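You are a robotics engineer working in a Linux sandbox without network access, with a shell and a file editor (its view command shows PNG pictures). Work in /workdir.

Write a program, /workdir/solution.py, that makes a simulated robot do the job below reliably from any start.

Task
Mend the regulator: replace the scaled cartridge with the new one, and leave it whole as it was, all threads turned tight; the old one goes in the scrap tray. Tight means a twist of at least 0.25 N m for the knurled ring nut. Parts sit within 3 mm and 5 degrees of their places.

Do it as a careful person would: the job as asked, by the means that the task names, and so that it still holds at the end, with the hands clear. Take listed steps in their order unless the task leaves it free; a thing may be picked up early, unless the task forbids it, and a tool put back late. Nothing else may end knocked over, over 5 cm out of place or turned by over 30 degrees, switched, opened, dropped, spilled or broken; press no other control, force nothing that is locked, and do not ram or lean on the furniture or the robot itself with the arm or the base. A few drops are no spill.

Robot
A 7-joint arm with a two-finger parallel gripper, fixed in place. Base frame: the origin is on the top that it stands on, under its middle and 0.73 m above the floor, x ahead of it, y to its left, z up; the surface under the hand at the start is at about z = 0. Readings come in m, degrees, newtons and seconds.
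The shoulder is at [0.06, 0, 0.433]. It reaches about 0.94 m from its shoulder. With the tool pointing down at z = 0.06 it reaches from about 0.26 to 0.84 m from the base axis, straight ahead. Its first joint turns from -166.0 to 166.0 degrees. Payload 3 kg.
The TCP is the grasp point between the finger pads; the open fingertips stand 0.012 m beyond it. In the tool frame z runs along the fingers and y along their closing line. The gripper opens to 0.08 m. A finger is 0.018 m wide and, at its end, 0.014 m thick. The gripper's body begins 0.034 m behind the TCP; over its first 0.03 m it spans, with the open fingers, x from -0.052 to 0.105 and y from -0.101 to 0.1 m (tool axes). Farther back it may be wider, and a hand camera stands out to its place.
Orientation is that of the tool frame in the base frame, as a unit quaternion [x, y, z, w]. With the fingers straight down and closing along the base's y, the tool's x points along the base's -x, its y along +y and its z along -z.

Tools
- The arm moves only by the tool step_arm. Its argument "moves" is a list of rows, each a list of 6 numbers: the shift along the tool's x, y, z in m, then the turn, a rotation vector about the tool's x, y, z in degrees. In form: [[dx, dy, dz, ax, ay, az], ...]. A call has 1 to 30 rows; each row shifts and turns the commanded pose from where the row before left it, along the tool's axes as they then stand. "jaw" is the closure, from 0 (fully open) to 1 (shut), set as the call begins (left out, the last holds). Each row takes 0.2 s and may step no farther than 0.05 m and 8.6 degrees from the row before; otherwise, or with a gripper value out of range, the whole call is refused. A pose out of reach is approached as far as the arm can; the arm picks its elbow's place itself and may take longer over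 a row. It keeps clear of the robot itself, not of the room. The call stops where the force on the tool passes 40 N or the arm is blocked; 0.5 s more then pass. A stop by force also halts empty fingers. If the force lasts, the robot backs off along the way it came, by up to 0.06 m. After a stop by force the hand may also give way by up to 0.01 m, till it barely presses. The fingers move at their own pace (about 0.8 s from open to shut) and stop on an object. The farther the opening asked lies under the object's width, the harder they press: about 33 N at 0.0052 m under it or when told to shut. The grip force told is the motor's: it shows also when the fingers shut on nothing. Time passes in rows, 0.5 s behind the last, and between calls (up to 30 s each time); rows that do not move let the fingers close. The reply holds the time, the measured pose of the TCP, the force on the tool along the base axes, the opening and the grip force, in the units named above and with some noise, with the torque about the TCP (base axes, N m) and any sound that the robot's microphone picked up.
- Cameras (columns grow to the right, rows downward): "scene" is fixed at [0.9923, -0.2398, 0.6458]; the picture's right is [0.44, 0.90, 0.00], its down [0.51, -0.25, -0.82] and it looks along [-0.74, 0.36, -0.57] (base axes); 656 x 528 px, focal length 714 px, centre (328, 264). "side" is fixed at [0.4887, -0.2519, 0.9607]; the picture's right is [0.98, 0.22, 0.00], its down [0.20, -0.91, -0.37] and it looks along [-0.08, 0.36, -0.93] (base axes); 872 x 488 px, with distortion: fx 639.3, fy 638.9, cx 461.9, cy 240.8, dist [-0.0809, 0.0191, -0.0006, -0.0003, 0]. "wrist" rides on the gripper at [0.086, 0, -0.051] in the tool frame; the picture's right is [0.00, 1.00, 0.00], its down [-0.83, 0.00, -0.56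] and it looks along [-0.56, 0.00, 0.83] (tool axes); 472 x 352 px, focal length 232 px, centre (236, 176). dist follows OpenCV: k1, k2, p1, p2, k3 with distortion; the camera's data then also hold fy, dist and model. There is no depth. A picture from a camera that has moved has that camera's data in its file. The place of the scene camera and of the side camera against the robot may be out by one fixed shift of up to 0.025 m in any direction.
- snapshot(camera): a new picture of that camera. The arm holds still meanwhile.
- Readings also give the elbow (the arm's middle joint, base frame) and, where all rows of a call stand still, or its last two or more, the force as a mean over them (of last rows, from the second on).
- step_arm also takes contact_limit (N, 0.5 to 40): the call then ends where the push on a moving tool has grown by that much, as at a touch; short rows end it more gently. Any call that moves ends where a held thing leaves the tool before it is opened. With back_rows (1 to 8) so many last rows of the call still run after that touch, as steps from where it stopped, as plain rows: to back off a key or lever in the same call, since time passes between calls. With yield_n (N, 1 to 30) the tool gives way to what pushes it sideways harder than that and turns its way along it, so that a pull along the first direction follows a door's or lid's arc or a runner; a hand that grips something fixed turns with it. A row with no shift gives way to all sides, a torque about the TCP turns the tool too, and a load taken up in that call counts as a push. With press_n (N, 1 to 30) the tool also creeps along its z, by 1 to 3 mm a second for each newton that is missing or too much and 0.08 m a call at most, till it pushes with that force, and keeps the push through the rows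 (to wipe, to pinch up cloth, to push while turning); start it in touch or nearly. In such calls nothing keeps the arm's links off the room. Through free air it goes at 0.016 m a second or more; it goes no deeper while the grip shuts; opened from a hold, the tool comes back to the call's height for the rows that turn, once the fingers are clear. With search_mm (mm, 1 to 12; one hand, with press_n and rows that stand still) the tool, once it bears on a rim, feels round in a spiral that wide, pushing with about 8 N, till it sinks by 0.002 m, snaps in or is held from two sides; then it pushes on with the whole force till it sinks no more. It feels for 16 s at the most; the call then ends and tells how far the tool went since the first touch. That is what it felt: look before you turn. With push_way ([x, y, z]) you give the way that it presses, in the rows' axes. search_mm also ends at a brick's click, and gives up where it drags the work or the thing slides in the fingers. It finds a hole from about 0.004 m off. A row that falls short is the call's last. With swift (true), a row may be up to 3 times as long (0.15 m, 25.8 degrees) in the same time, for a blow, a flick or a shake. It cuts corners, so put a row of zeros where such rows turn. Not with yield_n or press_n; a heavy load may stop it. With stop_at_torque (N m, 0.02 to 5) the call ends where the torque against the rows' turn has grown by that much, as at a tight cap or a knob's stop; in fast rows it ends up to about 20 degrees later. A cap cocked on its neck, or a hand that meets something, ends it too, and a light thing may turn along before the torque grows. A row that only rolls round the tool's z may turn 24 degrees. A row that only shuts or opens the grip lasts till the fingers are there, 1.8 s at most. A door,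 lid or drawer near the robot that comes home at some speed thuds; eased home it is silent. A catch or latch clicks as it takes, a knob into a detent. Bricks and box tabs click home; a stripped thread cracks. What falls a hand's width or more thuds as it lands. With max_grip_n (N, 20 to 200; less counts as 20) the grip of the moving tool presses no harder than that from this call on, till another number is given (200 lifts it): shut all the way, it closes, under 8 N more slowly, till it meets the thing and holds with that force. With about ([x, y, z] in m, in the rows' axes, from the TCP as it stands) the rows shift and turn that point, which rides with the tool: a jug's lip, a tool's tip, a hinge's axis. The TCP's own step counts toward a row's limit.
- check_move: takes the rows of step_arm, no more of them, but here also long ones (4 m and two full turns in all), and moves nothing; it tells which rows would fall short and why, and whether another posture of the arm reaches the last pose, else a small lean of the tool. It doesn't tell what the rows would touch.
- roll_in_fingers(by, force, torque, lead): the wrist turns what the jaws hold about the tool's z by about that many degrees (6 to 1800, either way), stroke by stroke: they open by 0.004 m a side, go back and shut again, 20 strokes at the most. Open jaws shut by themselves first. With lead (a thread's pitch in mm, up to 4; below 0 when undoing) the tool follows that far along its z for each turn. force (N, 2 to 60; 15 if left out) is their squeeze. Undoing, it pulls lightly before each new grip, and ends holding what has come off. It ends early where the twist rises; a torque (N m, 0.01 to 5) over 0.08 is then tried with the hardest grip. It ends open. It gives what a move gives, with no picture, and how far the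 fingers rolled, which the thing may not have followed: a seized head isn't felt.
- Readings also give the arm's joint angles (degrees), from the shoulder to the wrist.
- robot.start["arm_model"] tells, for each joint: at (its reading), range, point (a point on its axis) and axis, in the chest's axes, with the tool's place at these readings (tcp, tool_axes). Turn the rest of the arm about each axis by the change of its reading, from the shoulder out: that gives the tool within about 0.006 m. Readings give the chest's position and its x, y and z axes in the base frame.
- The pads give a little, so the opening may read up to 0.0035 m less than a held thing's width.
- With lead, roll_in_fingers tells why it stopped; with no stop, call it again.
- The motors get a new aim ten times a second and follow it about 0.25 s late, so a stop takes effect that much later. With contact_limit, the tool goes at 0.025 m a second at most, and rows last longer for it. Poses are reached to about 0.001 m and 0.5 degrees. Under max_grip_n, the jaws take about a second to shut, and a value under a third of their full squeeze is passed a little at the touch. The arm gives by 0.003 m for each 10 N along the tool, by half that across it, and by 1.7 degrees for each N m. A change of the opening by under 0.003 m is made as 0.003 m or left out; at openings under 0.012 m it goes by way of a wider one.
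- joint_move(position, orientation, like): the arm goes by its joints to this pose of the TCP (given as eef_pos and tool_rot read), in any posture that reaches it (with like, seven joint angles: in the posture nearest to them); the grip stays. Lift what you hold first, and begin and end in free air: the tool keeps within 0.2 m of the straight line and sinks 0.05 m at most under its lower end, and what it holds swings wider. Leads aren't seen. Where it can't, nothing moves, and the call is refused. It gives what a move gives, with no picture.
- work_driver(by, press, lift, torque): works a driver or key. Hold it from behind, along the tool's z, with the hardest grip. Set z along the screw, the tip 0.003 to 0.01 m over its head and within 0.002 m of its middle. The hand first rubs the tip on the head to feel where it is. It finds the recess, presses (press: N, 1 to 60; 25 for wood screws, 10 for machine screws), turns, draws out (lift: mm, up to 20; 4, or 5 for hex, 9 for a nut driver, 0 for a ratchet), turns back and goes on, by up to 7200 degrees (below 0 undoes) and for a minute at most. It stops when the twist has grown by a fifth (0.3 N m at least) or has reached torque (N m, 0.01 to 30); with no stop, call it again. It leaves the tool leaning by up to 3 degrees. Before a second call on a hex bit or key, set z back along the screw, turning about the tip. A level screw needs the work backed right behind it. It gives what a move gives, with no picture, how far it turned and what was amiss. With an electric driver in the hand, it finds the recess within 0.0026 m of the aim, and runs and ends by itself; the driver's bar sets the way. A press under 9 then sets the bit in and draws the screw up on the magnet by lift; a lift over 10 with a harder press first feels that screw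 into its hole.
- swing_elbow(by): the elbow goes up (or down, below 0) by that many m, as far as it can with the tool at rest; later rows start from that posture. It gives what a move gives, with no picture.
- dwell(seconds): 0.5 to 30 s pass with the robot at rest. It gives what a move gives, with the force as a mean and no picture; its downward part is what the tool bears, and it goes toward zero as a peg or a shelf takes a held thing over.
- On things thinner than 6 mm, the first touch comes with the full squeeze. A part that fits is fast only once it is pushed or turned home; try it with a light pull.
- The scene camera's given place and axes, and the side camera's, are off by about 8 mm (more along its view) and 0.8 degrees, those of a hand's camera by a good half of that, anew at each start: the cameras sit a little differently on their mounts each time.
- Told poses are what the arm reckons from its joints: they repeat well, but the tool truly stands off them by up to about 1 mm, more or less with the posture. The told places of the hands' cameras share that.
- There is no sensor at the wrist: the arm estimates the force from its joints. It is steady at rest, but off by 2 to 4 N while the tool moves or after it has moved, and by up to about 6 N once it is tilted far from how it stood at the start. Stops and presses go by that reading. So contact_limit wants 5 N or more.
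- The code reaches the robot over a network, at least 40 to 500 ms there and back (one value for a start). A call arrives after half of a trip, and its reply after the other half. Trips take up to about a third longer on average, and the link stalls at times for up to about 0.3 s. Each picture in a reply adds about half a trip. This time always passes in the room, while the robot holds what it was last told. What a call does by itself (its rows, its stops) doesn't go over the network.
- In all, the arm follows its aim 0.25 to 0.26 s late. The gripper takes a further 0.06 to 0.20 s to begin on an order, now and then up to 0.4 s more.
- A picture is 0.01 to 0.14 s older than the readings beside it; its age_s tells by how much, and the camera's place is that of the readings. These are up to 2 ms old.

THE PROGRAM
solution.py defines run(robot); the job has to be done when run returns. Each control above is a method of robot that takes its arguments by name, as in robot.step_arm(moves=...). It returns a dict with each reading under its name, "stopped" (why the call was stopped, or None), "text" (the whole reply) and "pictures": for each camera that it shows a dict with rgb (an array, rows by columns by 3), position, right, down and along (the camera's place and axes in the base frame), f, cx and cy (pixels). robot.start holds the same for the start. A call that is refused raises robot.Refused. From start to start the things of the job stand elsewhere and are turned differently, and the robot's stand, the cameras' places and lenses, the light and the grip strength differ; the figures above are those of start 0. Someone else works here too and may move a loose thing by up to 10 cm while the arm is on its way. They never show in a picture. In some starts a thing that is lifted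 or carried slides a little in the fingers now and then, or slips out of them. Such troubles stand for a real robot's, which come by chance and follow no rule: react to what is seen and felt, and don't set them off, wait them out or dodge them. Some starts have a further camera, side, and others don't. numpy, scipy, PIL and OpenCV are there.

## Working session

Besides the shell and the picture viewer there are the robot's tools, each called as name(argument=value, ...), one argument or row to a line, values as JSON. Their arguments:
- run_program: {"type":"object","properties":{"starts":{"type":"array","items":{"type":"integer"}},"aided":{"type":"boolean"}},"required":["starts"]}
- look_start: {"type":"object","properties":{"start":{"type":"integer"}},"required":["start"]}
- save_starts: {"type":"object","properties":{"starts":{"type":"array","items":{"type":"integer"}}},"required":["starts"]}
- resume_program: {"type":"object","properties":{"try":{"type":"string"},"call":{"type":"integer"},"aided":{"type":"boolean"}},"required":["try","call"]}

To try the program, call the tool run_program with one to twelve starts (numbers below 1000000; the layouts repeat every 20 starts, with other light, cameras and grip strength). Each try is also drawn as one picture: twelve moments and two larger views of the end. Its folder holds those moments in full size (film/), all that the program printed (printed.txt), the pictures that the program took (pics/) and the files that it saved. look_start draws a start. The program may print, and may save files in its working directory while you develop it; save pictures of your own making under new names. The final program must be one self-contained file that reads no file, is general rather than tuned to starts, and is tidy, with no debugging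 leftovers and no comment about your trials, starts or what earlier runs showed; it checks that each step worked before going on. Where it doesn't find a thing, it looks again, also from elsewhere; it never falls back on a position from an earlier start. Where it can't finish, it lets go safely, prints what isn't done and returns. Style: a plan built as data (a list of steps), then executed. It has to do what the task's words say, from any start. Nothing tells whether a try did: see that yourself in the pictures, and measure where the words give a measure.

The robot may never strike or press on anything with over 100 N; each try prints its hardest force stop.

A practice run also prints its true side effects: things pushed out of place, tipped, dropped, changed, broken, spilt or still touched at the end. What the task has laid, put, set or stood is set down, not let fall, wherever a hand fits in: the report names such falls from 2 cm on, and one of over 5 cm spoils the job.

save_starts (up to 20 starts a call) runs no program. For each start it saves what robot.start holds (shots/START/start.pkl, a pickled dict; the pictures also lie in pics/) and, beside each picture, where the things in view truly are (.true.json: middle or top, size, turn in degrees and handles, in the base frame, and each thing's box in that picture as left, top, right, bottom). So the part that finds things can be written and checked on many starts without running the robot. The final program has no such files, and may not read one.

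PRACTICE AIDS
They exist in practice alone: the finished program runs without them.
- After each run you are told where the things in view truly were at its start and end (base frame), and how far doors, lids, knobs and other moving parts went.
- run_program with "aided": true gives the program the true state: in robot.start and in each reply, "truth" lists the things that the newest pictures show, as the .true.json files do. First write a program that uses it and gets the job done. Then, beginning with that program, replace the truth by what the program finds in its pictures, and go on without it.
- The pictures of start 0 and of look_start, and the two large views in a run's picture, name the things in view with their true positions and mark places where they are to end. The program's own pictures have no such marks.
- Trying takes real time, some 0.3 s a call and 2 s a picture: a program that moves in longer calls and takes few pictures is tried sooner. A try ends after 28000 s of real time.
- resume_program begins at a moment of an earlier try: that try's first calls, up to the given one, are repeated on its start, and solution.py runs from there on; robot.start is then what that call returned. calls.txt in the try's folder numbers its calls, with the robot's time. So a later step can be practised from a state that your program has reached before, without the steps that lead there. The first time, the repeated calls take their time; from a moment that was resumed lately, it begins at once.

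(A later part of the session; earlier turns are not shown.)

```bash
cd /workdir; cat src/30_arm* src/40_cell*
```

```text
# ---------------------------------------------------------------- the arm

FULL_OPENING = 0.08
STILL = [0.0] * 6
TOUCH = 8  # newtons


class Kinematics:
    """The arm's chain, solved for many poses at once."""

    def __init__(self, start):
        model, chest = start["arm_model"], np.array(start["chest position"])
        self.home = np.array(model["at"])
        self.low, self.high = np.array(model["range"]).T
        self.points = np.array(model["point"]) + chest
        self.axes = unit(np.array(model["axis"], float))
        self.tool = pose(np.array(model["tcp"]) + chest,
                         Rotation.from_matrix(np.array(model["tool_axes"]).T).as_matrix())
        self.pivot = self.points[1] * (1, 1, 0)

    def forward(self, joints):
        """Tool poses, and each joint's point and axis, for rows of joint angles."""
        T = np.tile(np.eye(4), (len(joints), 1, 1))
        points, axes = [], []
        for point, axis, angles in zip(self.points, self.axes, np.radians(joints - self.home).T):
            points.append(T[:, :3, :3] @ point + T[:, :3, 3])
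            axes.append(T[:, :3, :3] @ axis)
            R = Rotation.from_rotvec(np.outer(angles, axis)).as_matrix()
            T = T @ pose(point - R @ point, R)
        return T @ self.tool, np.stack(points, 1), np.stack(axes, 1)

    def solve(self, tools):
        """Joint angles for tool poses with the elbow straight up, and the degrees left to the nearest limit."""
        joints, free = np.tile([0.0, 25, 0, 125, 0, 40, 0], (len(tools), 1)), [0, 1, 3, 4, 5, 6]
        middle = (self.low[6] + self.high[6]) / 2
        joints[:, 0] = bearing(tools[:, :3, 3] - 0.21 * tools[:, :3, 2] - self.pivot)
        joints[:, 6] = middle + wrapped(bearing(tools[:, :3, 3] - self.pivot) - stance(tools)[0] - middle)
        for _ in range(20):
            T, points, axes = self.forward(joints)
            turn = Rotation.from_matrix(tools[:, :3, :3] @ T[:, :3, :3].transpose(0, 2, 1))
            error = np.hstack([tools[:, :3, 3] - T[:, :3, 3], 0.3 * turn.as_rotvec()])
            J = np.concatenate([np.cross(axes, T[:, None, :3, 3] - points), 0.3 * axes], 2)[:, free]
            step = np.linalg.solve(J @ J.transpose(0, 2, 1) + 2e-4 * np.eye(6), J @ error[..., None])[..., 0]
            joints[:, free] += np.degrees(step * 0.3 / np.maximum(np.abs(step).max(1, keepdims=True), 0.3))
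        # A straight elbow is singular; so is a straight wrist, unless it bends in the arm's plane.
        margin = np.min([np.minimum(joints - self.low, self.high - joints).min(1), joints[:, 3] - 35,
                         20 + np.maximum(joints[:, 5], 0) - np.abs(joints[:, 4]) / 2], 0)
        return joints, np.where(np.abs(error).max(1) < 0.002, margin, -90.0)


def line(start, goal, stride):
    """Poses along the straight line from one pose to another."""
    shift = goal[:3, 3] - start[:3, 3]
    twist = Rotation.from_matrix(start[:3, :3].T @ goal[:3, :3]).as_rotvec()
    count = int(max(length(shift) / stride, np.degrees(length(twist)) / 7.5)) + 1
    return [pose(shift * s) @ start @ nudge(np.r_[0, 0, 0, twist * s]) for s in np.arange(1, count + 1) / count]


class Arm:
    """Turns poses in the base frame into the robot's calls."""

    def __init__(self, robot):
        self.robot, self.kinematics = robot, Kinematics(robot.start)
        self.load = None  # the width of what the fingers carry
        self.note(robot.start)
        self.aim = self.tool

    def note(self, reply):
        """Takes over the readings of a reply. Tells why its call stopped short, or None."""
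        self.reply, self.opening, self.joints = reply, reply["opening"], np.array(reply["joint angles"])
        self.tool = pose(reply["eef_pos"], Rotation.from_quat(reply["tool_rot"]).as_matrix())
        stop = reply.get("stopped") or ("out of reach" if "out of reach" in reply.get("text", "") else None)
        if stop and "row's line" not in stop:
            self.aim = self.tool
        if self.load and ("left the tool" in (stop or "") or self.opening < self.load - 0.004):
            self.load = None
            raise Setback("the part slipped out of the fingers")
        return stop

    def row(self, goal):
        step = inverse(self.aim) @ goal
        shift = step[:3, 3].round(4)
        turn = np.degrees(Rotation.from_matrix(step[:3, :3]).as_rotvec()).round(1)
        self.aim = self.aim @ nudge(np.r_[shift, np.radians(turn)])
        return [float(x) for x in (*shift, *turn)]

    def follow(self, poses, **options):
        """Goes through the poses. Tells why it stopped short, or None."""
        for first in range(0, len(poses), 30):
            start = self.aim
            stop = self.note(self.robot.step_arm(moves=[self.row(T) for T in poses[first:first + 30]], **options))
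            if stop:
                way = unit(self.aim[:3, 3] - start[:3, 3])
                self.aim = pose(way * (way @ (self.tool[:3, 3] - self.aim[:3, 3]))) @ self.aim
                return stop
        return None

    def move(self, goal, stride=0.03, **options):
        return self.follow(line(self.aim, goal, stride), **options)

    def cross(self, goal, joints, halvings=2):
        """Turns the joints evenly to the angles that put the tool at a pose. Tells why it stopped short, or None."""
        try:
            reply = self.robot.joint_move(position=goal[:3, 3].tolist(), like=joints.tolist(),
                                          orientation=Rotation.from_matrix(goal[:3, :3]).as_quat().tolist())
        except self.robot.Refused as refusal:
            if not halvings:
                return str(refusal)
            middle = (self.joints + joints) / 2
            return (self.cross(self.kinematics.forward(middle[None])[0][0], middle, halvings - 1)
                    or self.cross(goal, joints, halvings - 1))
        self.aim = goal
        return self.note(reply)

    def feel(self, goal, force=TOUCH, slack=0.002):
        """Creeps toward a pose and tells whether the hand met something.

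        The force is only estimated, so a stop farther than slack from the goal has to come twice at one place."""
        for _ in range(5):
            before, stop = self.tool[:3, 3], self.move(goal, 0.005, contact_limit=force)
            if not stop:
                return False
            left, progress = length(np.array([goal[:3, 3], before]) - self.tool[:3, 3])
            if left < slack or progress < 0.0015 or "as much as was asked" not in stop:
                break
        return True

    def set_jaws(self, opening, **options):
        self.load = None
        self.note(self.robot.step_arm(moves=[STILL], jaw=float(np.clip(1 - opening / FULL_OPENING, 0, 1)), **options))
        return self.opening


# ---------------------------------------------------------------- the work cell


@dataclass(frozen=True)
class Part:
    seat: float             # the height of its foot in the whole regulator
    grip: float             # how far over its foot it is taken
    sink: float             # how far under that the fingertips end while it stands
    width: float            # the opening in that grip
    righting: float         # the tilt from which it falls back on its foot
    reversible: bool = False
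    head_down_grip: float = None


PARTS = {
    "old cartridge": Part(0.035, 0.062, 0.011, 0.0112, 12),
    "new cartridge": Part(0.035, 0.062, 0.011, 0.0112, 12),
    "slip ring": Part(0.078, 0.004, 0.0025, 0.046, 50, True),
    "spring seat": Part(0.082, 0.006, -0.0005, 0.029, 40),
    "spring": Part(0.094, 0.019, 0.008, 0.025, 15, True),
    "spring button": Part(0.128, 0.010, 0.003, 0.026, 20),
    "bonnet": Part(0.087, 0.052, 0.012, 0.037, 25),
    "bare bonnet": Part(0.087, 0.052, 0.012, 0.037, 25, head_down_grip=0.02),
    "ring nut": Part(0.070, 0.020, -0.003, 0.0545, 35),
}
HALVES = ("bare bonnet", "ring nut")  # these count as one part, the bonnet, unless a fall has parted them
STACK = ["new cartridge", "slip ring", "spring seat", "spring", "spring button", "bonnet"]
GRAZING, CLEAR, ROOMY = 0.002, 0.007, 0.025


@dataclass(eq=False)
class Thing:
    """where is one of regulator (in its place there), bench (upright on it), tray, hand, astray and nowhere."""
    name: str
    pose: np.ndarray        # in the base frame; while it is in the hand, in the tool frame
    where: str = "bench"
    shape: list = None
    known: bool = True      # whether the pose holds

    def __post_init__(self):
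        self.shape = self.shape or SHAPES[self.name]

    @property
    def place(self):
        return self.pose[:3, 3]

    @property
    def points(self):
        return np.vstack([solid.points for solid in self.shape])

    @property
    def corners(self):
        return grid(*zip(self.points.min(0), self.points.max(0)))

    @property
    def bottom(self):
        return moved(self.pose, self.points)[:, 2].min()

    @property
    def core(self):
        """A point in the thing's bulk, in its own frame."""
        return min(self.corners[:, 2].mean(), 0.04) * UP

    @property
    def middle(self):
        return moved(self.pose, [self.core])[0]

    def distance(self, points):
        """From each point to this thing; for far points a lower bound."""
        local, corners = moved(inverse(self.pose), points), self.corners
        distance = length(local - np.clip(local, corners[0], corners[-1]))
        near = distance < 0.1
        distance[near] = np.min([solid.distance(local[near]) for solid in self.shape], 0)
        return distance

    def balls(self):
        """Balls (x, y, z, radius) that roughly fill a round part."""
        radius, (low, high) = 0.6 * self.corners[-1, 0], self.corners[[0, -1], 2]
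        centres = np.vstack([CIRCLE[::4] * radius + z * UP for z in np.linspace(low, high, 4)])
        return np.c_[moved(self.pose, centres), np.full(len(centres), radius)]


def hand_balls():
    """Balls that fill the gripper's body, its camera and the wrist."""
    body = [(0, y, z, r) for y in np.linspace(-0.083, 0.083, 9) for z, r in ((-0.053, 0.021), (-0.085, 0.026))]
    camera = [(0.086, 0, -0.053, 0.022), (0.055, 0, -0.066, 0.018), (-0.03, 0, -0.06, 0.02)]
    wrist = [(0, 0, -0.125, 0.048), (0, 0.06, -0.125, 0.03), (0, -0.06, -0.125, 0.03), (0, 0, -0.17, 0.055),
             (0, 0, -0.22, 0.065), (0, 0, -0.25, 0.06)]
    return np.array(body + camera + wrist)


def finger_balls(opening):
    """Balls that line the fingers at an opening, or at each of some openings."""
    balls = np.array([(x, side * y, z, 0.002) for side in (-1, 1) for x in (-0.007, 0, 0.007)
                      for z, back in ((0.01, 0.012), (0, 0.014), (-0.012, 0.022), (-0.028, 0.028))
                      for y in (0.002, back / 2, back)])
    return balls + np.multiply.outer(opening / 2, np.sign(balls) * (0, 1, 0, 0))


def tip_depth(lean):
    """How far the fingertips reach under the TCP."""
    return 0.012 * np.cos(np.radians(lean)) + 0.009 * np.abs(np.sin(np.radians(lean)))


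class Cell:
    """Where things stand, and how much room that leaves the arm."""

    def __init__(self, kinematics):
        self.kinematics = kinematics
        self.things = {name: Thing(name, pose(), known=name == "stand") for name in SHAPES}
        for name in PARTS:
            self[name].where = "bench" if name == "new cartridge" else "nowhere" if name in HALVES else "regulator"

    def __getitem__(self, name):
        return self.things[name]

    def at(self, where):
        return [thing for thing in self.things.values() if thing.where == where]

    def lost(self):
        return [thing for thing in self.things.values() if not thing.known and thing.where != "nowhere"]

    def besides(self, *things):
        """All other things whose place in the cell is known."""
        return [other for other in self.things.values() if other.known and other.where != "hand" and other not in things]

    def stack(self):
        """The regulator and the parts in it, from the bottom up."""
        return [self["regulator"]] + self.at("regulator")

    def exchange(self, gone, come):
        """Books some things in the stead of others; they are to be looked for where the first of those was."""
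        for name in come:
            self[name].pose, self[name].where, self[name].known = self[gone[0]].pose, "astray", False
        for name in gone:
            self[name].where, self[name].known = "nowhere", False

    def seat(self, name):
        return raised(self["regulator"].pose, PARTS[name].seat)

    def anchor(self):
        """Places the walls and the parts of the whole regulator by where the regulator has been found."""
        self["regulator"].known, self["walls"].known, self["walls"].pose = True, True, self["regulator"].pose
        for thing in self.at("regulator"):
            thing.pose, thing.known = self.seat(thing.name), True

    @property
    def level(self):
        return self["regulator"].place[2]

    @property
    def floor(self):
        """The hand keeps over this height: that of the bench, or of any lost thing that may stand on it."""
        return self.level + max([0] + [thing.corners[-1, 2] + 0.015 for thing in self.lost() if thing.name != "walls"])

    def distance(self, points, things, floor=-np.inf):
        flat = points.reshape(-1, 3)
        return np.min([thing.distance(flat) for thing in things] + [flat[:, 2] - floor], 0).reshape(points.shape[:-1])

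    def gap(self, tools, balls, things, floor=-np.inf):
        """For each tool pose, the least distance from balls that ride on the tool to some things."""
        return (self.distance(moved(tools, balls[..., :3]), things, floor) - balls[..., 3]).min(1)

    def room(self, tools, opening, gripped=None, crossing=None):
        """The clearance at each tool pose; a joint near its limit counts like an obstacle.

        Where things are gripped, the fingers may come close to what is firm: the bench, the tray and the regulator.
        On a crossing, given by its joint angles, the hand keeps over any part that someone may have put in its way."""
        if crossing is None:
            (joints, margin), floor = self.kinematics.solve(tools), self.floor
        else:
            joints, margin, floor = crossing, np.full(len(tools), np.inf), max(self.floor, self.level + 0.07)
        _, points, axes = self.kinematics.forward(joints)
        forearm = np.linspace(points[:, 5], points[:, 3], 6, axis=1)
        forearm = np.hstack([forearm, forearm[:, :3] + 0.065 * axes[:, 5:6]])  # it bulges along the sixth joint's axis
        things, fingers = self.besides(*gripped or ()), finger_balls(opening)
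        gaps = [margin * 1.4 * MM, self.distance(forearm, things, floor).min(1) - 0.075,
                self.gap(tools, hand_balls(), things, floor)]
        if gripped is None:
            load = [thing.balls() for thing in self.at("hand")]
            gaps.append(self.gap(tools, np.vstack([fingers] + load), things, floor))
        else:
            firm = [thing for thing in things if thing in self.stack() or thing.name == "tray"]
            gaps.append(self.gap(tools, fingers, [thing for thing in things if thing not in firm]) + 3 * MM)
            gap = self.gap(raised(tools, 2 * MM), fingers, firm, floor)
            gaps.append(np.select([gap > MM, gap > -MM], [np.inf, GRAZING]))
        return np.min(gaps, 0)

    def headroom(self, thing, others):
        """How far a part must go straight up to be well clear of what is round it."""
        radius = length(moved(thing.pose, thing.points)[:, :2] - thing.middle[:2]).max()
        points = np.vstack([moved(other.pose, other.points) for other in others])
        close = length(points[:, :2] - thing.middle[:2]) < radius + 0.012
        return max(points[close, 2].max(initial=self.level + 0.05) + 0.025 - thing.bottom, 0.05)

    def hover(self, tool):
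        """The pose over a grip from which the camera sees the part and the fingers clear all others."""
        return raised(tool, max(0.055, self.level + 0.105 - tool[2, 3]))

    def route(self, start, joints, goal, opening):
        """The lowest clear way from one tool pose to another: straight up, across by the joints, straight down.

        Gives the poses at both ends of the way across and the joint angles at its end, or None."""
        enough = min(0.02, self.room(np.array([start, goal]), opening).min() - 2 * MM)
        drift = joints - self.kinematics.solve(start[None])[0][0]
        best, best_room = None, min(enough, 2 * MM) - MM
        for height in np.arange(min(start[2, 3], goal[2, 3]), 0.5, 0.02):
            up, down = (raised(T, max(height - T[2, 3], 0)) for T in (start, goal))
            first, last = self.kinematics.solve(np.array([up, down]))[0]
            across = np.linspace(first + drift, last, 50)
            tools = self.kinematics.forward(across)[0]
            tools = pose(np.linspace(up[:3, 3] - tools[0, :3, 3], np.zeros(3), len(tools))) @ tools
            room = min(self.room(tools, opening, crossing=across).min(),
                       self.room(np.array(line(start, up, 0.015) + line(goal, down, 0.015)), opening).min())
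            if room >= enough:
                return up, down, last
            if room > best_room + MM:
                best, best_room = (up, down, last), room
        return best
```

```bash
cd /workdir; cat src/50_picture* src/52_search*
```

```text
# ---------------------------------------------------------------- pictures

# How each colour looks beside the bench: its usual brightness, redness and blueness; the spreads of brightness
# (down and up), redness and blueness; how redness goes with brightness; how blueness goes with those two.
COLOURS = np.array([
    [ 0.03, -0.01,  0.01,  0.35,  0.11,  0.03,  0.03, -0.13,  0.04, -1.17],  # bench
    [-1.99,  0.25, -0.06,  0.31,  0.71,  0.09,  0.16, -0.21, -0.08, -0.95],  # black
    [ 0.13, -0.06,  0.13,  0.48,  0.10,  0.03,  0.03, -0.11,  0.04, -0.93],  # white
    [-0.81,  0.13, -0.19,  0.35,  0.24,  0.04,  0.09, -0.20, -0.19, -1.83],  # grey
    [-0.70,  0.27, -1.12,  0.45,  0.39,  0.05,  0.18, -0.18,  0.16, -1.42],  # brass
    [-0.09,  0.16, -1.29,  0.30,  0.20,  0.03,  0.19, -0.11, -0.24, -3.92],  # yellow
    [-0.86,  1.39,  0.22,  0.29,  0.32,  0.20,  0.17, -0.26,  0.56,  0.85],  # red
    [-0.98,  0.86, -0.32,  0.23,  0.27,  0.14,  0.15, -0.33,  0.52,  0.24],  # rust
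    [-1.44, -0.73,  0.77,  0.42,  0.40,  0.24,  0.05,  0.20, -0.13, -0.20],  # blue
    [-0.31, -0.03,  0.09,  0.55,  0.25,  0.06,  0.05, -0.17, -0.01, -1.22],  # steel
    [-0.52,  0.27, -0.64,  0.43,  0.16,  0.05,  0.12, -0.18,  0.10, -1.76],  # brown
    [ 0.42,  0.02, -0.32,  0.15,  0.12,  0.07,  0.09, -0.10,  0.00, -3.60],  # glare on brass
])
ROUGHNESS = {BENCH: (-2.8, 0.3), STEEL: (-0.9, 0.5)}  # means and spreads; other colours may be smooth or rough


def colour_odds(features):
    """The log likelihood of each colour at each pixel; the last, VAGUE, stands for any of them."""
    odds = []
    for colour, row in enumerate(COLOURS.astype(np.float32)):
        light, red, blue = np.moveaxis(features[..., :3] - row[:3], -1, 0)
        misses = (np.minimum(light, 0), np.maximum(light, 0), red - row[7] * light, blue - row[8] * light - row[9] * red)
        square = sum((miss / spread) ** 2 for miss, spread in zip(misses, row[3:7]))
        mean, spread = ROUGHNESS.get(colour, (-1.9, 0.9))
        rough = (1 + ((features[..., 3] - mean) / spread) ** 2 / 5) ** -3 / spread
        odds.append((1 + square / 5) ** -4 / (row[3:5].mean() * row[5] * row[6]) * rough)
    glare = odds.pop()
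    odds[BRASS], odds[YELLOW] = odds[BRASS] + 0.3 * glare, odds[YELLOW] + 0.1 * glare
    anything = np.mean(odds, 0) + 0.02
    return np.log(np.dstack([0.95 * p + 0.05 * anything for p in odds] + [anything]))


def camera_pose(data):
    axes = np.array([data["right"], data["down"], data["along"]]).T
    return pose(data["position"], Rotation.from_matrix(axes).as_matrix())


class Picture:
    """A picture of the wrist camera, which sits on the tool as mount says."""

    def __init__(self, data, tool, opening, mount):
        self.rgb = data["rgb"].astype(np.float32)
        self.tool, self.mount = tool, mount
        self.hand = [Thing("fingers", tool, shape=finger_shape(opening))]
        self.focal = np.array([data["f"], data.get("fy", data["f"])])
        self.centre = np.array([data["cx"], data["cy"]]) - 0.5
        self.distortion = np.array(data.get("dist", np.zeros(5)), float)
        self.size = np.array(self.rgb.shape[1::-1])
        self.features = self.describe()
        self.odds = colour_odds(self.features)

    def describe(self):
        """Each pixel's brightness and tints, relative to the bench, and its roughness."""
        red, green, blue = np.moveaxis(cv2.GaussianBlur(self.rgb, (0, 0), 0.7) + 10, -1, 0)
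        light = np.log((red + green) / 2)
        disc = cv2.getStructuringElement(cv2.MORPH_ELLIPSE, (9, 9))
        stripes = cv2.morphologyEx(light, cv2.MORPH_CLOSE, disc) - cv2.morphologyEx(light, cv2.MORPH_OPEN, disc)
        stripes = cv2.morphologyEx(cv2.GaussianBlur(stripes, (0, 0), 1), cv2.MORPH_OPEN, disc[1:-1, 1:-1])
        features = np.dstack([light, 2 * (red - green) / (red + green), 2 * (blue - green) / (blue + green),
                              np.log(stripes + 0.05)])
        pixels = grid(*(np.arange(0, n, 8) for n in self.size))
        floor, seen = self.on_level(pixels, 0), features[pixels[:, 1], pixels[:, 0]]
        bench = seen[(length(floor) > 0.25) & (length(floor) < 0.85) & (floor[:, 0] > -0.1)]
        bench = bench if len(bench) > 50 else seen
        bench = bench[(bench[:, 0] > np.percentile(bench[:, 0], 40)) & (bench[:, 3] <= np.percentile(bench[:, 3], 70))]
        return features - np.median(bench if len(bench) else seen, 0).astype(np.float32) * np.float32([1, 1, 1, 0])

    def on_level(self, pixels, height):
        origin, rays = self.camera[:3, 3], self.rays(pixels)
        return origin + rays * ((height - origin[2]) / np.minimum(rays[:, 2:], -1e-3))

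    @property
    def camera(self):
        return self.tool @ self.mount

    def project(self, points):
        p = moved(inverse(self.camera), points)
        xy = p[..., :2] / np.maximum(p[..., 2:], 0.005)
        if self.distortion.any():
            k1, k2, p1, p2, k3 = self.distortion
            r2 = np.minimum((xy * xy).sum(-1, keepdims=True), 1.5)
            xy = xy * (1 + r2 * (k1 + r2 * (k2 + r2 * k3)) + 2 * (xy @ (p2, p1))[..., None]) + r2 * (p2, p1)
        return xy * self.focal + self.centre

    def rays(self, pixels):
        xy = (pixels - self.centre) / self.focal
        if self.distortion.any() and len(xy):
            xy = cv2.undistortPoints(xy[:, None], np.eye(3), self.distortion)[:, 0]
        return unit(np.c_[xy, np.ones(len(xy))]) @ self.camera[:3, :3].T

    def contains(self, pixels, border=0):
        return ((pixels >= border) & (pixels <= self.size - 1 - border)).all(-1)

    def pixels_round(self, thing, border, count, clipped=True):
        """About so many pixels in a grid that covers a thing, and the grid's shape."""
        corners, beyond = self.project(moved(thing.pose, thing.points)), 0 if clipped else 100
        low, high = np.maximum(corners.min(0) - border, -beyond), np.minimum(corners.max(0) + border, self.size - 1 + beyond)
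        stride = max(np.sqrt(np.prod(np.maximum(high - low, 0)) / count), 1)
        columns, rows = (np.arange(a, b, stride) for a, b in zip(low, high))
        return grid(columns, rows), (len(columns), len(rows))

    def trace(self, pixels, things):
        """For each pixel: the distance to what it shows, that thing's index (-1: none), its colour and how it faces."""
        origin, rays = self.camera[:3, 3], self.rays(pixels)
        depth = np.full(len(rays), np.inf)
        owner, colour, facing = np.repeat([[-1], [BENCH], [0]], len(rays), 1)
        for index, thing in enumerate(things):
            inward = inverse(thing.pose)
            o, d = moved(inward, origin[None])[0], rays @ inward[:3, :3].T
            for solid in thing.shape:
                middle = solid.points.mean(0) - o
                reach = middle @ middle - length(solid.points - o - middle).max() ** 2
                near = np.flatnonzero(d @ middle > np.sqrt(reach)) if reach > 0 else np.arange(len(d))
                if len(near):
                    t = solid.hit(o, d[near])
                    nearer = t < depth[near]
                    near = near[nearer]
                    depth[near], owner[near], colour[near], facing[near] = t[nearer], index, solid.colour, solid.facing
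        return depth, owner, colour, facing

    def render(self, pixels, things):
        return self.trace(pixels, things)[:3]

    def borders(self, thing, others, creases):
        """Where a thing's colours end, or its faces meet: pixels, outward normals, points and both colours."""
        def label(pixels):
            depth, owner, colour, facing = self.trace(pixels, [thing] + others + self.hand)
            return colour + 100 * (owner == 0) * (1 + facing * creases), depth

        pixels, shape = self.pixels_round(thing, 3, 2500)
        labels, depth = label(pixels)
        index = np.arange(len(pixels)).reshape(shape)
        pairs = np.c_[np.r_[index[1:].ravel(), index[:, 1:].ravel()], np.r_[index[:-1].ravel(), index[:, :-1].ravel()]]
        pairs = pairs[labels[pairs[:, 0]] != labels[pairs[:, 1]]]
        inner, outer = np.where((depth[pairs[:, 0]] < depth[pairs[:, 1]])[:, None], pairs, pairs[:, ::-1]).T
        a, b = labels[inner], labels[outer]
        keep = (a >= 100) & (a % 100 != VAGUE) & (b % 100 != VAGUE)
        sharp = (b >= 100) & (np.abs(wrapped(a // 100 - b // 100)) > 60)
        keep &= (a % 100 == b % 100) & sharp if creases else a % 100 != b % 100
        a, b, inside, outside, depth = a[keep], b[keep], pixels[inner[keep]], pixels[outer[keep]], depth[inner[keep]]
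        for _ in range(4):
            middle = (inside + outside) / 2
            same = (label(middle)[0] == a)[:, None]
            inside, outside = np.where(same, middle, inside), np.where(same, outside, middle)
        edge = (inside + outside) / 2
        circle = CIRCLE[:, :2]
        round_it = label((edge[:, None] + 1.5 * circle).reshape(-1, 2))[0].reshape(-1, len(circle))
        own, other = round_it == a[:, None], round_it == b[:, None]
        normals = (other * 1.0 - own) @ circle
        keep = (own | other).all(1) & (length(normals) > 8.5) & self.contains(edge, 3)
        points = self.camera[:3, 3] + self.rays(edge[keep]) * depth[keep, None]
        return edge[keep], unit(normals[keep]), points, a[keep] % 100, b[keep] % 100

    def outline(self, thing, others):
        kinds = [self.borders(thing, others, creases) for creases in {False, thing.name in CREASED}]
        return [np.concatenate(columns) for columns in zip(*kinds)]

    def sample(self, image, pixels):
        pixels = pixels.astype(np.float32)
        return cv2.remap(image, pixels[..., 0], pixels[..., 1], cv2.INTER_LINEAR, borderMode=cv2.BORDER_REPLICATE)

    def edges(self, thing, others, reach):
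        """Points on a thing's outline, their normals, and how far out the picture's edge lies (NaN: none)."""
        pixels, normals, points, inner, outer = self.outline(thing, others)
        if not len(pixels):
            return points, normals, np.zeros(0)
        steps = np.arange(-reach - 2.5, reach + 2.51, 0.5)
        across = pixels[:, None] + steps[:, None] * normals[:, None]
        along = normals[:, None, ::-1] * (1, -1)
        profile = np.mean([self.sample(self.rgb, across + k * along) for k in (-1, 0, 1)], 0)
        odds = self.look_up(self.odds, across, inner[:, None]) - self.look_up(self.odds, across, outer[:, None])
        inside = np.cumsum(np.tanh(odds / 3), 1)
        # A good edge is steep, with the inner colour on one side of it and the outer on the other.
        rise, steps = profile[:, 4:] - profile[:, :-4], steps[2:-2]
        slope = length(rise)
        before, after = np.pad(inside, ((0, 0), (5, 5)), "edge")[:, :-10], np.pad(inside, ((0, 0), (5, 5)), "edge")[:, 10:]
        parting = ((2 * inside - before - after) / 10)[:, 2:-2]
        strength = np.sqrt(slope / (length(profile[:, 2:-2]) + 20)) * (parting + np.where(inner == outer, 0.25, 0.15)[:, None])
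        peaks = (slope[:, 1:-1] >= slope[:, :-2]) & (slope[:, 1:-1] > slope[:, 2:])
        peaks &= np.abs(steps[1:-1]) <= reach
        merit = np.where(peaks, strength[:, 1:-1] * np.exp(-0.5 * (steps[1:-1] / (reach + 1)) ** 2), 0)
        rows, best = np.arange(len(pixels)), merit.argmax(1) + 1
        before, at, after = (slope[rows, best + k] for k in (-1, 0, 1))
        offset = steps[best] + 0.25 * (before - after) / np.minimum(before - 2 * at + after, -1e-6)
        return points, normals, np.where(merit.max(1) > 0.08, offset, np.nan)

    def look_up(self, table, pixels, colours):
        column, row = np.moveaxis(np.clip(np.rint(pixels), 0, self.size - 1).astype(int), -1, 0)
        return table[row, column, colours]

    def sensitivity(self, points, normals, frame):
        """How far edge points shift along their normals, in pixels, for each unit twist in a frame."""
        base, small = self.project(points), 1e-5
        shifted = [self.project(moved(frame @ nudge(twist) @ inverse(frame), points)) for twist in small * np.eye(6)]
        return np.einsum("knc,nc->nk", np.array(shifted) - base, normals) / small


def robust_solve(J, offsets, spread, drift, scale):
    """The change that explains most offsets. The unknowns have the prior spread and have changed by drift so far."""
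    A, change = J * spread, np.zeros(len(spread))
    prior = -drift / np.maximum(spread, 1e-12)
    for width in (3 * scale, 2 * scale, scale, scale, scale):
        weight = 0.25 / scale ** 2 / (1 + ((offsets - A @ change) / width) ** 2) ** 2
        change = np.linalg.solve(A.T @ (A * weight[:, None]) + np.eye(len(spread)), A.T @ (weight * offsets) + prior)
    return change * spread


def fit(pictures, thing, others, spread, reaches=(5, 3, 2, 1.5), axes=np.eye(3), mount_spread=np.zeros(6)):
    """Moves a thing, and the camera's mount if it has a spread, till its outline lies on the pictures' edges.

    The spreads are along and about the axes through the thing's middle. Tells which points of the outline fit."""
    spread, drift, fits = np.r_[spread, mount_spread], np.zeros(12), None
    for reach in reaches:
        frame = pose(thing.middle, axes)
        J, offsets = [], []
        for picture in pictures:
            points, normals, offset = picture.edges(thing, others, reach)
            J.append(np.c_[picture.sensitivity(points, normals, frame), -picture.sensitivity(points, normals, picture.camera)])
            offsets.append(offset)
        J, offsets = np.vstack(J), np.concatenate(offsets)
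        found = np.isfinite(offsets)
        if found.sum() < 12:
            return np.zeros(1, bool)
        change = robust_solve(J[found], offsets[found], spread, drift, 0.3 + 0.2 * reach)
        drift += change
        thing.pose = frame @ nudge(change[:6]) @ inverse(frame) @ thing.pose
        for picture in pictures:
            picture.mount = picture.mount @ nudge(change[6:])
        fits = np.abs(offsets - J @ change) < 1
    return fits


# ---------------------------------------------------------------- searching

SLACK = (0.0007, 0.0007, 0, 0, 0, 0)  # how far the arm's reckoning shifts things from one picture to another


class Evidence:
    """How much better each colour explains each pixel of a picture than the known things and the bench do."""

    def __init__(self, picture, known, on_bench):
        self.picture = picture
        pixels = grid(*(np.arange(0.5, n, 2) for n in picture.size[::-1]))[:, ::-1]
        depth, owner, colour = picture.render(pixels, known + picture.hand)
        colour[(owner < 0) & ~on_bench(picture.on_level(pixels, 0))] = VAGUE
        self.depth, colour = (cv2.resize(np.float32(a).reshape((picture.size[::-1] + 1) // 2), picture.size.tolist(),
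                                         interpolation=cv2.INTER_NEAREST) for a in (depth, colour))
        explained = picture.odds[..., VAGUE] - 0.5
        for index in np.unique(colour).astype(int):
            near = cv2.dilate(np.uint8(colour == index), np.ones((3, 3), np.uint8)) > 0
            odds = picture.odds[near]
            explained[near] = np.maximum(explained[near], odds.max(1) if index == VAGUE else odds[:, index])
        self.gain = np.maximum(picture.odds - explained[..., None], -3)

    def in_sight(self, points):
        """The points' pixels, and whether nothing known hides them."""
        pixels = self.picture.project(points)
        depth = self.picture.look_up(self.depth[..., None], pixels, 0)
        return pixels, self.picture.contains(pixels) & (length(points - self.picture.camera[:3, 3]) < depth + 0.004)

    def glimpse(self, thing, points):
        """How much of the thing's colours shows round each point."""
        picture, radius = self.picture, min(thing.corners[-1, 0], 0.04)
        pixels, seen = self.in_sight(points)
        half = picture.focal * radius / length(points - picture.camera[:3, 3])[:, None]
        (left, top), (right, bottom) = (np.clip(pixels + k * half, 0, picture.size).astype(int).T for k in (-1, 1))
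        total = 0
        for colour in {solid.colour for solid in thing.shape} - {VAGUE}:
            sums = cv2.integral(np.maximum(self.gain[..., colour] - 0.5, 0))
            box = sums[bottom, right] - sums[top, right] - sums[bottom, left] + sums[top, left]
            total = total + np.sqrt(np.maximum(box, 0) / (4 * half.prod(1)))
        return total * seen

    def match(self, thing, shifts=np.zeros((1, 3))):
        """For each shift of a thing: its gain summed over its area, the area in sight, and its whole area."""
        picture = self.picture
        pixels, shape = picture.pixels_round(thing, 0, 700, clipped=False)
        depth, owner, colour = picture.render(pixels, [thing])
        on = owner == 0
        points = picture.camera[:3, 3] + picture.rays(pixels[on]) * depth[on, None]
        cell = np.ptp(pixels, axis=0) / np.maximum(np.array(shape) - 1, 1) if len(pixels) else np.zeros(2)
        area = np.prod(cell / picture.focal) * depth[on] ** 2
        pixels, seen = self.in_sight(points + shifts[:, None])
        gain = picture.look_up(self.gain, pixels, colour[on])
        area = area * (colour[on] != VAGUE)
        return np.array([(gain * seen) @ area, seen @ area, np.full(len(shifts), area.sum())])


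def match(evidence, thing, shifts=np.zeros((1, 3))):
    return sum(e.match(thing, shifts) for e in evidence)


def hints(evidence, thing, points, count):
    """The few points round which a thing's colours show best."""
    merit, found = sum(e.glimpse(thing, points) for e in evidence), []
    while len(found) < count and merit.max() > 0:
        found.append(points[merit.argmax()])
        merit[length(points - found[-1]) < 2 * min(thing.corners[-1, 0], 0.04)] = 0
    return found


def guesses(evidence, thing, attitudes, shifts):
    """Tries a thing in each attitude round its middle, never sunk into the bench. The best comes first."""
    found = []
    for attitude in attitudes:
        guess = replace(thing, pose=pose(thing.middle) @ attitude @ pose(-thing.core))
        tried = shifts + np.maximum(-guess.bottom - shifts[:, 2:] - MM, 0) * UP
        gain = match(evidence, guess, tried)[0]
        guess.pose = pose(tried[gain.argmax()]) @ guess.pose
        found.append((gain.max(), guess))
    return [guess for _, guess in sorted(found, key=lambda entry: -entry[0])]


def shifts_within(reach, step, level=True):
    steps = np.arange(-reach, reach + step / 2, step)
    return grid(steps, steps, [0.0] if level else steps)


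def attitudes_of(step):
    """A round part standing, upside down and tilted every way, about so many degrees apart."""
    tilts = np.arange(0, 181, step)
    counts = np.maximum(np.round(360 / step * np.sin(np.radians(tilts))), 1).astype(int)
    return [turned("z", 360 * k / count) @ turned("y", angle) for angle, count in zip(tilts, counts) for k in range(count)]


def likeness(evidence, guess, fits, expected=False):
    """How well a guess explains the pictures, given which points of its outline fit; 0 if it does not convince.

    Colours tell little before a background like them, so a good outline will do for a thing where it is expected."""
    (gain, seen, whole), share = match(evidence, guess)[:, 0], fits.mean()
    gain += 3 * (share - 0.5) * seen * expected
    return gain * (share - 0.4) * len(fits) if share > 0.5 and gain > 0.3 * seen and seen > 0.3 * whole else 0


def support(guess, known, level):
    """Near 1 if a thing rests on something, less if it floats or is sunk into the bench."""
    points = moved(guess.pose, guess.points)
    gap = min([guess.bottom - level] + [other.distance(points).min() for other in known])
    return 1 / (1 + (gap / 0.004) ** 2)


def examine(evidence, thing, known, level, hint):
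    """The thing, in the pose near a hint that best explains the pictures, or None. Parts rather stand than lean."""
    if thing.name in PARTS:
        rounds = ((attitudes_of(60), shifts_within(0.012, 0.006, False)), (attitudes_of(22.5), shifts_within(0.006, 0.003, False)))
        spread, count = (0.003, 0.003, 0.003, 0.15, 0.15, 0.15), 8
    else:
        rounds = ((turned("z", np.arange(0, 360, 20)), shifts_within(0.05, 0.01)),
                  (turned("z", np.arange(0, 360, 10)), shifts_within(0.012, 0.004)))
        spread, count = (0.005, 0.005, 0.002 * (thing.name == "regulator"), 0, 0, 0.1), 3
    pictures, found = [e.picture for e in evidence], []

    def weigh(guess, spread, favour):
        fit(pictures, guess, known, spread, (5, 3, 2, 2))
        fits = np.concatenate([fit([picture], replace(guess), known, SLACK, (2,)) for picture in pictures])
        found.append((favour * likeness(evidence, guess, fits) * support(guess, known, level), guess))

    for shape in (*NUT_LOOSE.values(), SHAPES["bare bonnet"]) if thing.name == "bonnet" else [thing.shape]:
        best = [replace(thing, pose=pose(hint - thing.core), shape=shape)]
        for attitudes, shifts in rounds:
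            best = guesses(evidence, best[0], attitudes, shifts)[:count]
        for guess in best:
            weigh(guess, spread, 1)
        if thing.name in PARTS:
            for guess in guesses(evidence, best[0], attitudes_of(180), shifts_within(0.008, 0.002, False)):
                weigh(guess, spread[:3] + (0, 0, 0), 1.15)
    merit, guess = max(found, key=lambda entry: entry[0])
    return guess if merit > 0 else None


def grain(picture):
    """The way that the edges run at each pixel, as a doubled angle in a complex number, whatever their contrast."""
    image = np.log(cv2.GaussianBlur(picture.rgb, (0, 0), 1.2) + 15)
    rise = sum(way * slope for way, slope in zip((1j, 1), np.gradient(image, axis=(0, 1))))
    return (rise ** 2).sum(2, keepdims=True) / ((np.abs(rise) ** 2).sum(2, keepdims=True) + 0.002)


class Keepsake:
    """How a part looks in the fingers, to tell later whether it has slid."""

    def __init__(self, picture, thing):
        held = replace(thing, pose=picture.tool @ thing.pose)
        pixels, shape = picture.pixels_round(held, 4, 40000)
        pixels = pixels.round()
        depth, owner, colour = (a.reshape(shape) for a in picture.render(pixels, [held] + picture.hand[:1]))
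        loose = (owner == 1) | (colour == BRASS) & (thing.name == "bonnet")
        depth = cv2.erode(np.float32(depth), np.ones((7, 7), np.uint8)).ravel()
        own = np.isfinite(depth) & (cv2.dilate(np.uint8(loose), np.ones((9, 9), np.uint8)).ravel() == 0)
        self.points = moved(inverse(picture.tool), picture.camera[:3, 3] + picture.rays(pixels[own]) * depth[own, None])
        self.grain = picture.look_up(grain(picture), pixels[own], 0)

    def slide(self, picture):
        """The shift, in the tool frame, that brings the part's edges onto those of a later picture."""
        shifts = np.outer(np.arange(0, 0.03, 0.0005), -picture.tool[2, :3])
        pixels = picture.project(moved(picture.tool, self.points + shifts[:, None]))
        agreement = (picture.look_up(grain(picture), pixels, 0) @ self.grain.conj()).real / np.sum(np.abs(self.grain) ** 2)
        return shifts[agreement.argmax()] * (agreement.max() > max(agreement[0] + 0.1, 0.25))
```

```bash
cd /workdir; cat src/55_eyes* src/60_hand*
```

```text
# ---------------------------------------------------------------- the eyes

WORK_AREA = np.array([(-0.55, -0.29), (0.55, 0.42)])  # corners of the bench top to be searched, in the regulator's frame


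class Eyes:
    """Keeps the cell's things where the pictures show them."""

    def __init__(self, robot, arm, cell):
        self.robot, self.arm, self.cell = robot, arm, cell
        self.bracket = self.mount = inverse(arm.tool) @ camera_pose(robot.start["pictures"]["wrist"])
        self.keepsake = None

    def picture(self):
        data = self.robot.snapshot(camera="wrist")["pictures"]["wrist"]
        tool = pose(self.arm.tool[:3, 3], (camera_pose(data) @ inverse(self.bracket))[:3, :3])
        picture = Picture(data, tool, self.arm.opening, self.mount)
        picture.hand += [replace(thing, pose=tool @ thing.pose) for thing in self.cell.at("hand")]
        return picture

    def on_bench(self, points):
        if not self.cell["regulator"].known:
            return (length(points) > 0.2) & (length(points) < 0.9)
        local = moved(inverse(self.cell["regulator"].pose), points)[:, :2]
        return ((local > WORK_AREA[0]) & (local < WORK_AREA[1])).all(1)

    def search(self, thing, pictures, near=None):
        """Looks for a thing all over some pictures, or near a point. Tells whether it was found."""
        known = self.cell.besides(thing)
        evidence = [Evidence(picture, known, self.on_bench) for picture in pictures]
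        levels = self.cell.level + (np.arange(0.012, 0.16, 0.015) if thing.name in PARTS else thing.core[2:])
        points = grid(*[np.arange(-0.9, 0.9, 0.008)] * 2, levels)
        points = points[self.on_bench(points) if near is None else length(points - near) < 0.04]
        if thing.name in PARTS:
            points = points[(points[:, 2] < 0.045) | (self.cell.distance(points, known) < 0.03)]
        for hint in hints(evidence, thing, points, 6 if near is None else 2):
            good = [e for e in evidence if e.in_sight(hint[None])[1][0]]
            good = sorted(good, key=lambda e: length(e.picture.camera[:3, 3] - hint))[:4]
            found = examine(good, thing, known, self.cell.level, hint)
            if found:
                thing.pose, thing.shape = found.pose, found.shape
                return True
        return False

    def calibrate(self, pictures):
        """Fits the whole regulator and the camera's mount to pictures from several sides."""
        whole = replace(self.cell["regulator"], shape=WHOLE)
        if fit(pictures, whole, [], (0.005, 0.005, 0.002, 0, 0, 0.03), (10, 7, 5, 3, 2, 1.5, 1.5),
               mount_spread=(0.004, 0.004, 0.005, 0.01, 0.01, 0.01)).mean() < 0.7:
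            raise Setback("the pictures of the regulator do not agree")
        self.cell["regulator"].pose, self.mount = whole.pose, pictures[0].mount
        self.cell.anchor()

    def locate(self, thing, picture, reach=0.008):
        """Corrects a thing's place over the bench from one picture. Tells whether it is there."""
        known, guess = self.cell.besides(thing), replace(thing)
        evidence = [Evidence(picture, known, self.on_bench)]
        if reach:
            shifts = shifts_within(reach, reach / 4)
            guess.pose = pose(shifts[match(evidence, guess, shifts)[0].argmax()]) @ guess.pose
        spread = reach / 4 + SLACK[0]
        there = likeness(evidence, guess, fit([picture], guess, known, (spread, spread, 0, 0, 0, 0)), True) > 0
        if there:
            thing.pose = guess.pose
        return there

    def align(self, picture):
        """Shifts the regulator, with all that is in it, to where it shows from the arm's present posture."""
        regulator = self.cell["regulator"]
        guess = replace(regulator)
        if fit([picture], guess, self.cell.besides(regulator), SLACK, (3, 2, 1.5)).mean() > 0.6:
            shift = pose(guess.place - regulator.place)
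            for thing in self.cell.stack():
                thing.pose = shift @ thing.pose

    def review(self, picture, trusted):
        """Marks loose things as lost if the bare bench shows where they should be."""
        things = self.cell.besides()
        pixels = grid(*(np.arange(0.0, n, 3) for n in picture.size))
        _, owner, colour = picture.render(pixels, things + picture.hand)
        bare = picture.look_up(picture.odds, pixels, BENCH) > picture.look_up(picture.odds, pixels, colour)
        for index, thing in enumerate(things):
            telling = (owner == index) & (colour != VAGUE) & (colour != WHITE)
            in_view = telling.sum() >= 40 and picture.contains(picture.project([thing.middle]), 10)[0]
            if in_view and thing not in trusted + self.cell.stack() and bare[telling].mean() > 0.6:
                thing.known = False

    def note_hold(self, thing):
        """Takes over a part that has just been gripped and still rests where it was."""
        picture = self.picture()
        hold = centred(inverse(picture.tool) @ thing.pose, PARTS[thing.name].grip)
        thing.pose, thing.where = hold, "hand"
        self.keepsake = Keepsake(picture, thing)
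        thing.shape = SHAPES[thing.name]

    def check_hold(self, thing, picture):
        """Corrects a held part's pose if it has slid in the fingers. Tells how far it has."""
        slide = self.keepsake.slide(picture)
        thing.pose = pose(slide) @ thing.pose
        self.keepsake = Keepsake(picture, thing)
        return length(slide)


def across(holds):
    """Whether the fingers close across the axis of a part that has these poses in the tool frame."""
    return np.abs(holds[..., 1, 2]) < 0.14


def centred(hold, grip):
    """A part's pose in the tool frame once the closing fingers have pushed it to their middle."""
    if not across(hold):
        return hold
    point, axis = hold[:3, 3] + grip * hold[:3, 2], unit(hold[:3, 2] * (1, 0, 1))
    side = unit(np.cross(axis, hold[:3, 0]))
    return pose(point * (1, 0, 1) - grip * axis, np.array([np.cross(side, axis), side, axis]).T)


# ---------------------------------------------------------------- getting about and looking

HEADINGS = np.arange(-180, 180, 15.0)


class Scout:
    """Moves the hand through free air and finds things."""

    def __init__(self, robot):
        self.arm = Arm(robot)
        self.cell = Cell(self.arm.kinematics)
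        self.eyes = Eyes(robot, self.arm, self.cell)
        self.trusted = []  # things that have been searched for within the present step
        self.shunned = []  # tool poses that have led to a setback within the present step

    def route(self, goal, opening):
        return self.cell.route(self.arm.aim, self.arm.joints, goal, max(opening, self.arm.opening))

    def travel(self, goal, opening=0.0):
        """Takes the hand to a pose, and then sets the fingers to an opening if one is given."""
        way, stop = self.route(goal, opening), "there is no clear way"
        if way:
            up, down, joints = way
            stop = (up[2, 3] > self.arm.aim[2, 3] + MM and self.arm.move(up) or self.arm.cross(down, joints)
                    or down[2, 3] > goal[2, 3] + MM and self.arm.move(goal))
        if stop:
            self.shunned.append(goal)
            raise Setback(f"the hand did not get through: {stop}")
        if opening and abs(opening - self.arm.opening) > 0.003:
            self.arm.set_jaws(opening)

    def rise(self):
        """Goes straight up till the hand, with its load, is clear of everything."""
        heights = np.arange(0.02, 0.26, 0.01)
        room = self.cell.room(raised(self.arm.aim, heights), self.arm.opening)
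        self.arm.feel(raised(self.arm.aim, heights[np.argmax(np.minimum(room, ROOMY))]), 2 * TOUCH)

    def untried(self, tools):
        """Which tool poses are unlike all those that are shunned."""
        unlike = np.ones(len(tools), bool)
        for tried in self.shunned:
            apart = np.abs(tools - tried)
            unlike &= (length(apart[:, :3, 3]) > 0.07) | (apart[:, :3, :3].max((1, 2)) > 0.1)
        return unlike

    def merit(self, tools, room):
        """Roomy poses are best, then those that are easy on the wrist and near at hand."""
        joints = self.cell.kinematics.solve(tools)[0]
        effort = np.abs(joints[:, 6] - self.arm.joints[6]) + 2 * np.abs(joints[:, 4])
        return np.minimum(room, ROOMY) - effort * 0.02 * MM

    def view(self, point, distance, headings=HEADINGS, leans=(0, 15, 30)):
        """A list of one picture of a point, from at least so far off and past what stands round it; or of none."""
        opening, ranks = 0.0 if self.arm.load else FULL_OPENING, np.tile(np.arange(len(leans)), len(headings))
        for far in distance + np.arange(0, 0.21, 0.04):
            tools = pointing(*grid(headings, leans).T)
            cameras = tools @ self.eyes.mount
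            tools = pose(point - far * cameras[:, :3, 2] - cameras[:, :3, 3]) @ tools
            sight = point - np.arange(0.03, 0.15, 0.01)[:, None] * cameras[:, None, :3, 2]
            hidden = self.cell.distance(sight, self.cell.besides()).min(1) < 2 * MM
            room = self.cell.room(tools, FULL_OPENING) * self.untried(tools)
            merit = np.where(room > 2 * CLEAR, self.merit(tools, room) - 0.02 * hidden - 0.004 * ranks, -np.inf)
            if np.isfinite(merit.max()) and self.route(tools[merit.argmax()], opening):
                self.travel(tools[merit.argmax()], opening)
                return [self.look()]
        return []

    def views(self, point, distance, sides, leans=(0, 15, 30)):
        """Pictures of a point from some sides, given in degrees from that of the arm."""
        return [picture for side in sides
                for picture in self.view(point, distance, bearing(point) + side + np.arange(-30, 31, 15), leans)]

    def look(self):
        """A picture from where the hand is, and a check that the loose things in it have not been moved."""
        picture = self.eyes.picture()
        self.eyes.review(picture, self.trusted)
        return picture

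    def find_regulator(self):
        """Looks down from well above, turning the camera this way and that, till the regulator shows."""
        lookout = turned("z", bearing(self.arm.tool[:3, 3])) @ pose((0.4, 0, 0.45))
        whole, pictures = replace(self.cell["regulator"], shape=WHOLE), [self.eyes.picture()]
        for heading in (0, 50, -50, 100, -100, 180):
            self.travel(lookout @ pointing(heading, 15 * (abs(heading) < 90)), FULL_OPENING)
            pictures.append(self.eyes.picture())
            if self.eyes.search(whole, pictures[-2:]):
                self.cell["regulator"].pose = whole.pose
                self.cell.anchor()
                return True
        raise Missing("the regulator is nowhere to be seen")

    def survey(self):
        """Learns how the camera sits on the hand, and finds all that stands round the regulator."""
        middle, leaflet = raised(self.cell["regulator"].pose, 0.05)[:3, 3], self.cell["leaflet"]
        pictures = self.views(middle, 0.42, (0,))
        try:
            self.find(leaflet, pictures)
        except Missing:
            leaflet.where = "nowhere"
        pictures += self.views(middle, 0.22, (90, 180, -90), (0, 15)) + self.views(middle, 0.24, (-45, 45), (45, 60))
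        self.eyes.calibrate(pictures)
        if leaflet.known:
            self.eyes.search(leaflet, pictures, leaflet.middle)
        for thing in self.cell.lost():
            self.find(thing, pictures)
        return True

    def find(self, thing, pictures=()):
        """Looks for a lost thing: in the pictures at hand, round where it was, then all over the bench."""
        lookouts = moved(self.cell["regulator"].pose, [(0, 0, 0), (0.2, 0.1, 0), (-0.2, 0.1, 0), (-0.2, -0.15, 0),
                                                       (0.2, -0.15, 0), (0, 0.25, 0)])
        self.trusted.append(thing)
        for point in [None] * bool(pictures) + [thing.middle] * bool(thing.place.any()) + list(lookouts):
            if point is not None:
                pictures = self.views(point, 0.3, (-60, 60))
            if not self.eyes.search(thing, pictures):
                continue
            if thing.name in PARTS:
                if not self.eyes.search(thing, self.views(thing.middle, 0.16, (-110, 0, 110), (0, -15, 15)), thing.middle):
                    continue
                if thing.name == "bonnet" and thing.shape is SHAPES["bare bonnet"]:
                    self.cell.exchange(["bonnet"], HALVES)
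                    return
                self.classify(thing)
            thing.known = True
            return
        raise Missing(f"the {thing.name} is nowhere to be seen")

    def classify(self, thing):
        """Says where a part that has just been found is, and squares its pose if it stands properly."""
        if PARTS[thing.name].reversible and tilt(thing.pose) > 90:
            thing.pose = thing.pose @ pose(2 * thing.core) @ turned("x", 180)
        upright, height, tray = tilt(thing.pose) < 5, thing.place[2] - self.cell.level, self.cell["tray"]
        inside = tray.known and (np.abs(moved(inverse(tray.pose), [thing.middle])[0]) < (0.062, 0.052, 0.05)).all()
        if upright and thing.name not in HALVES and length(thing.place - self.cell.seat(thing.name)[:3, 3]) < 0.0025:
            thing.where, height = "regulator", PARTS[thing.name].seat
        elif inside:
            thing.where = "tray" if thing.where == "tray" else "astray"
        elif upright and abs(height) < 0.0025:
            thing.where, height = "bench", 0
        else:
            thing.where = "astray"
        if thing.where in ("regulator", "bench"):
            thing.pose = pose((*thing.middle[:2], self.cell.level + height)) @ turned("z", bearing(thing.pose[:3, 0]))
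            thing.shape = shape_at(thing.name, thing.where)
```

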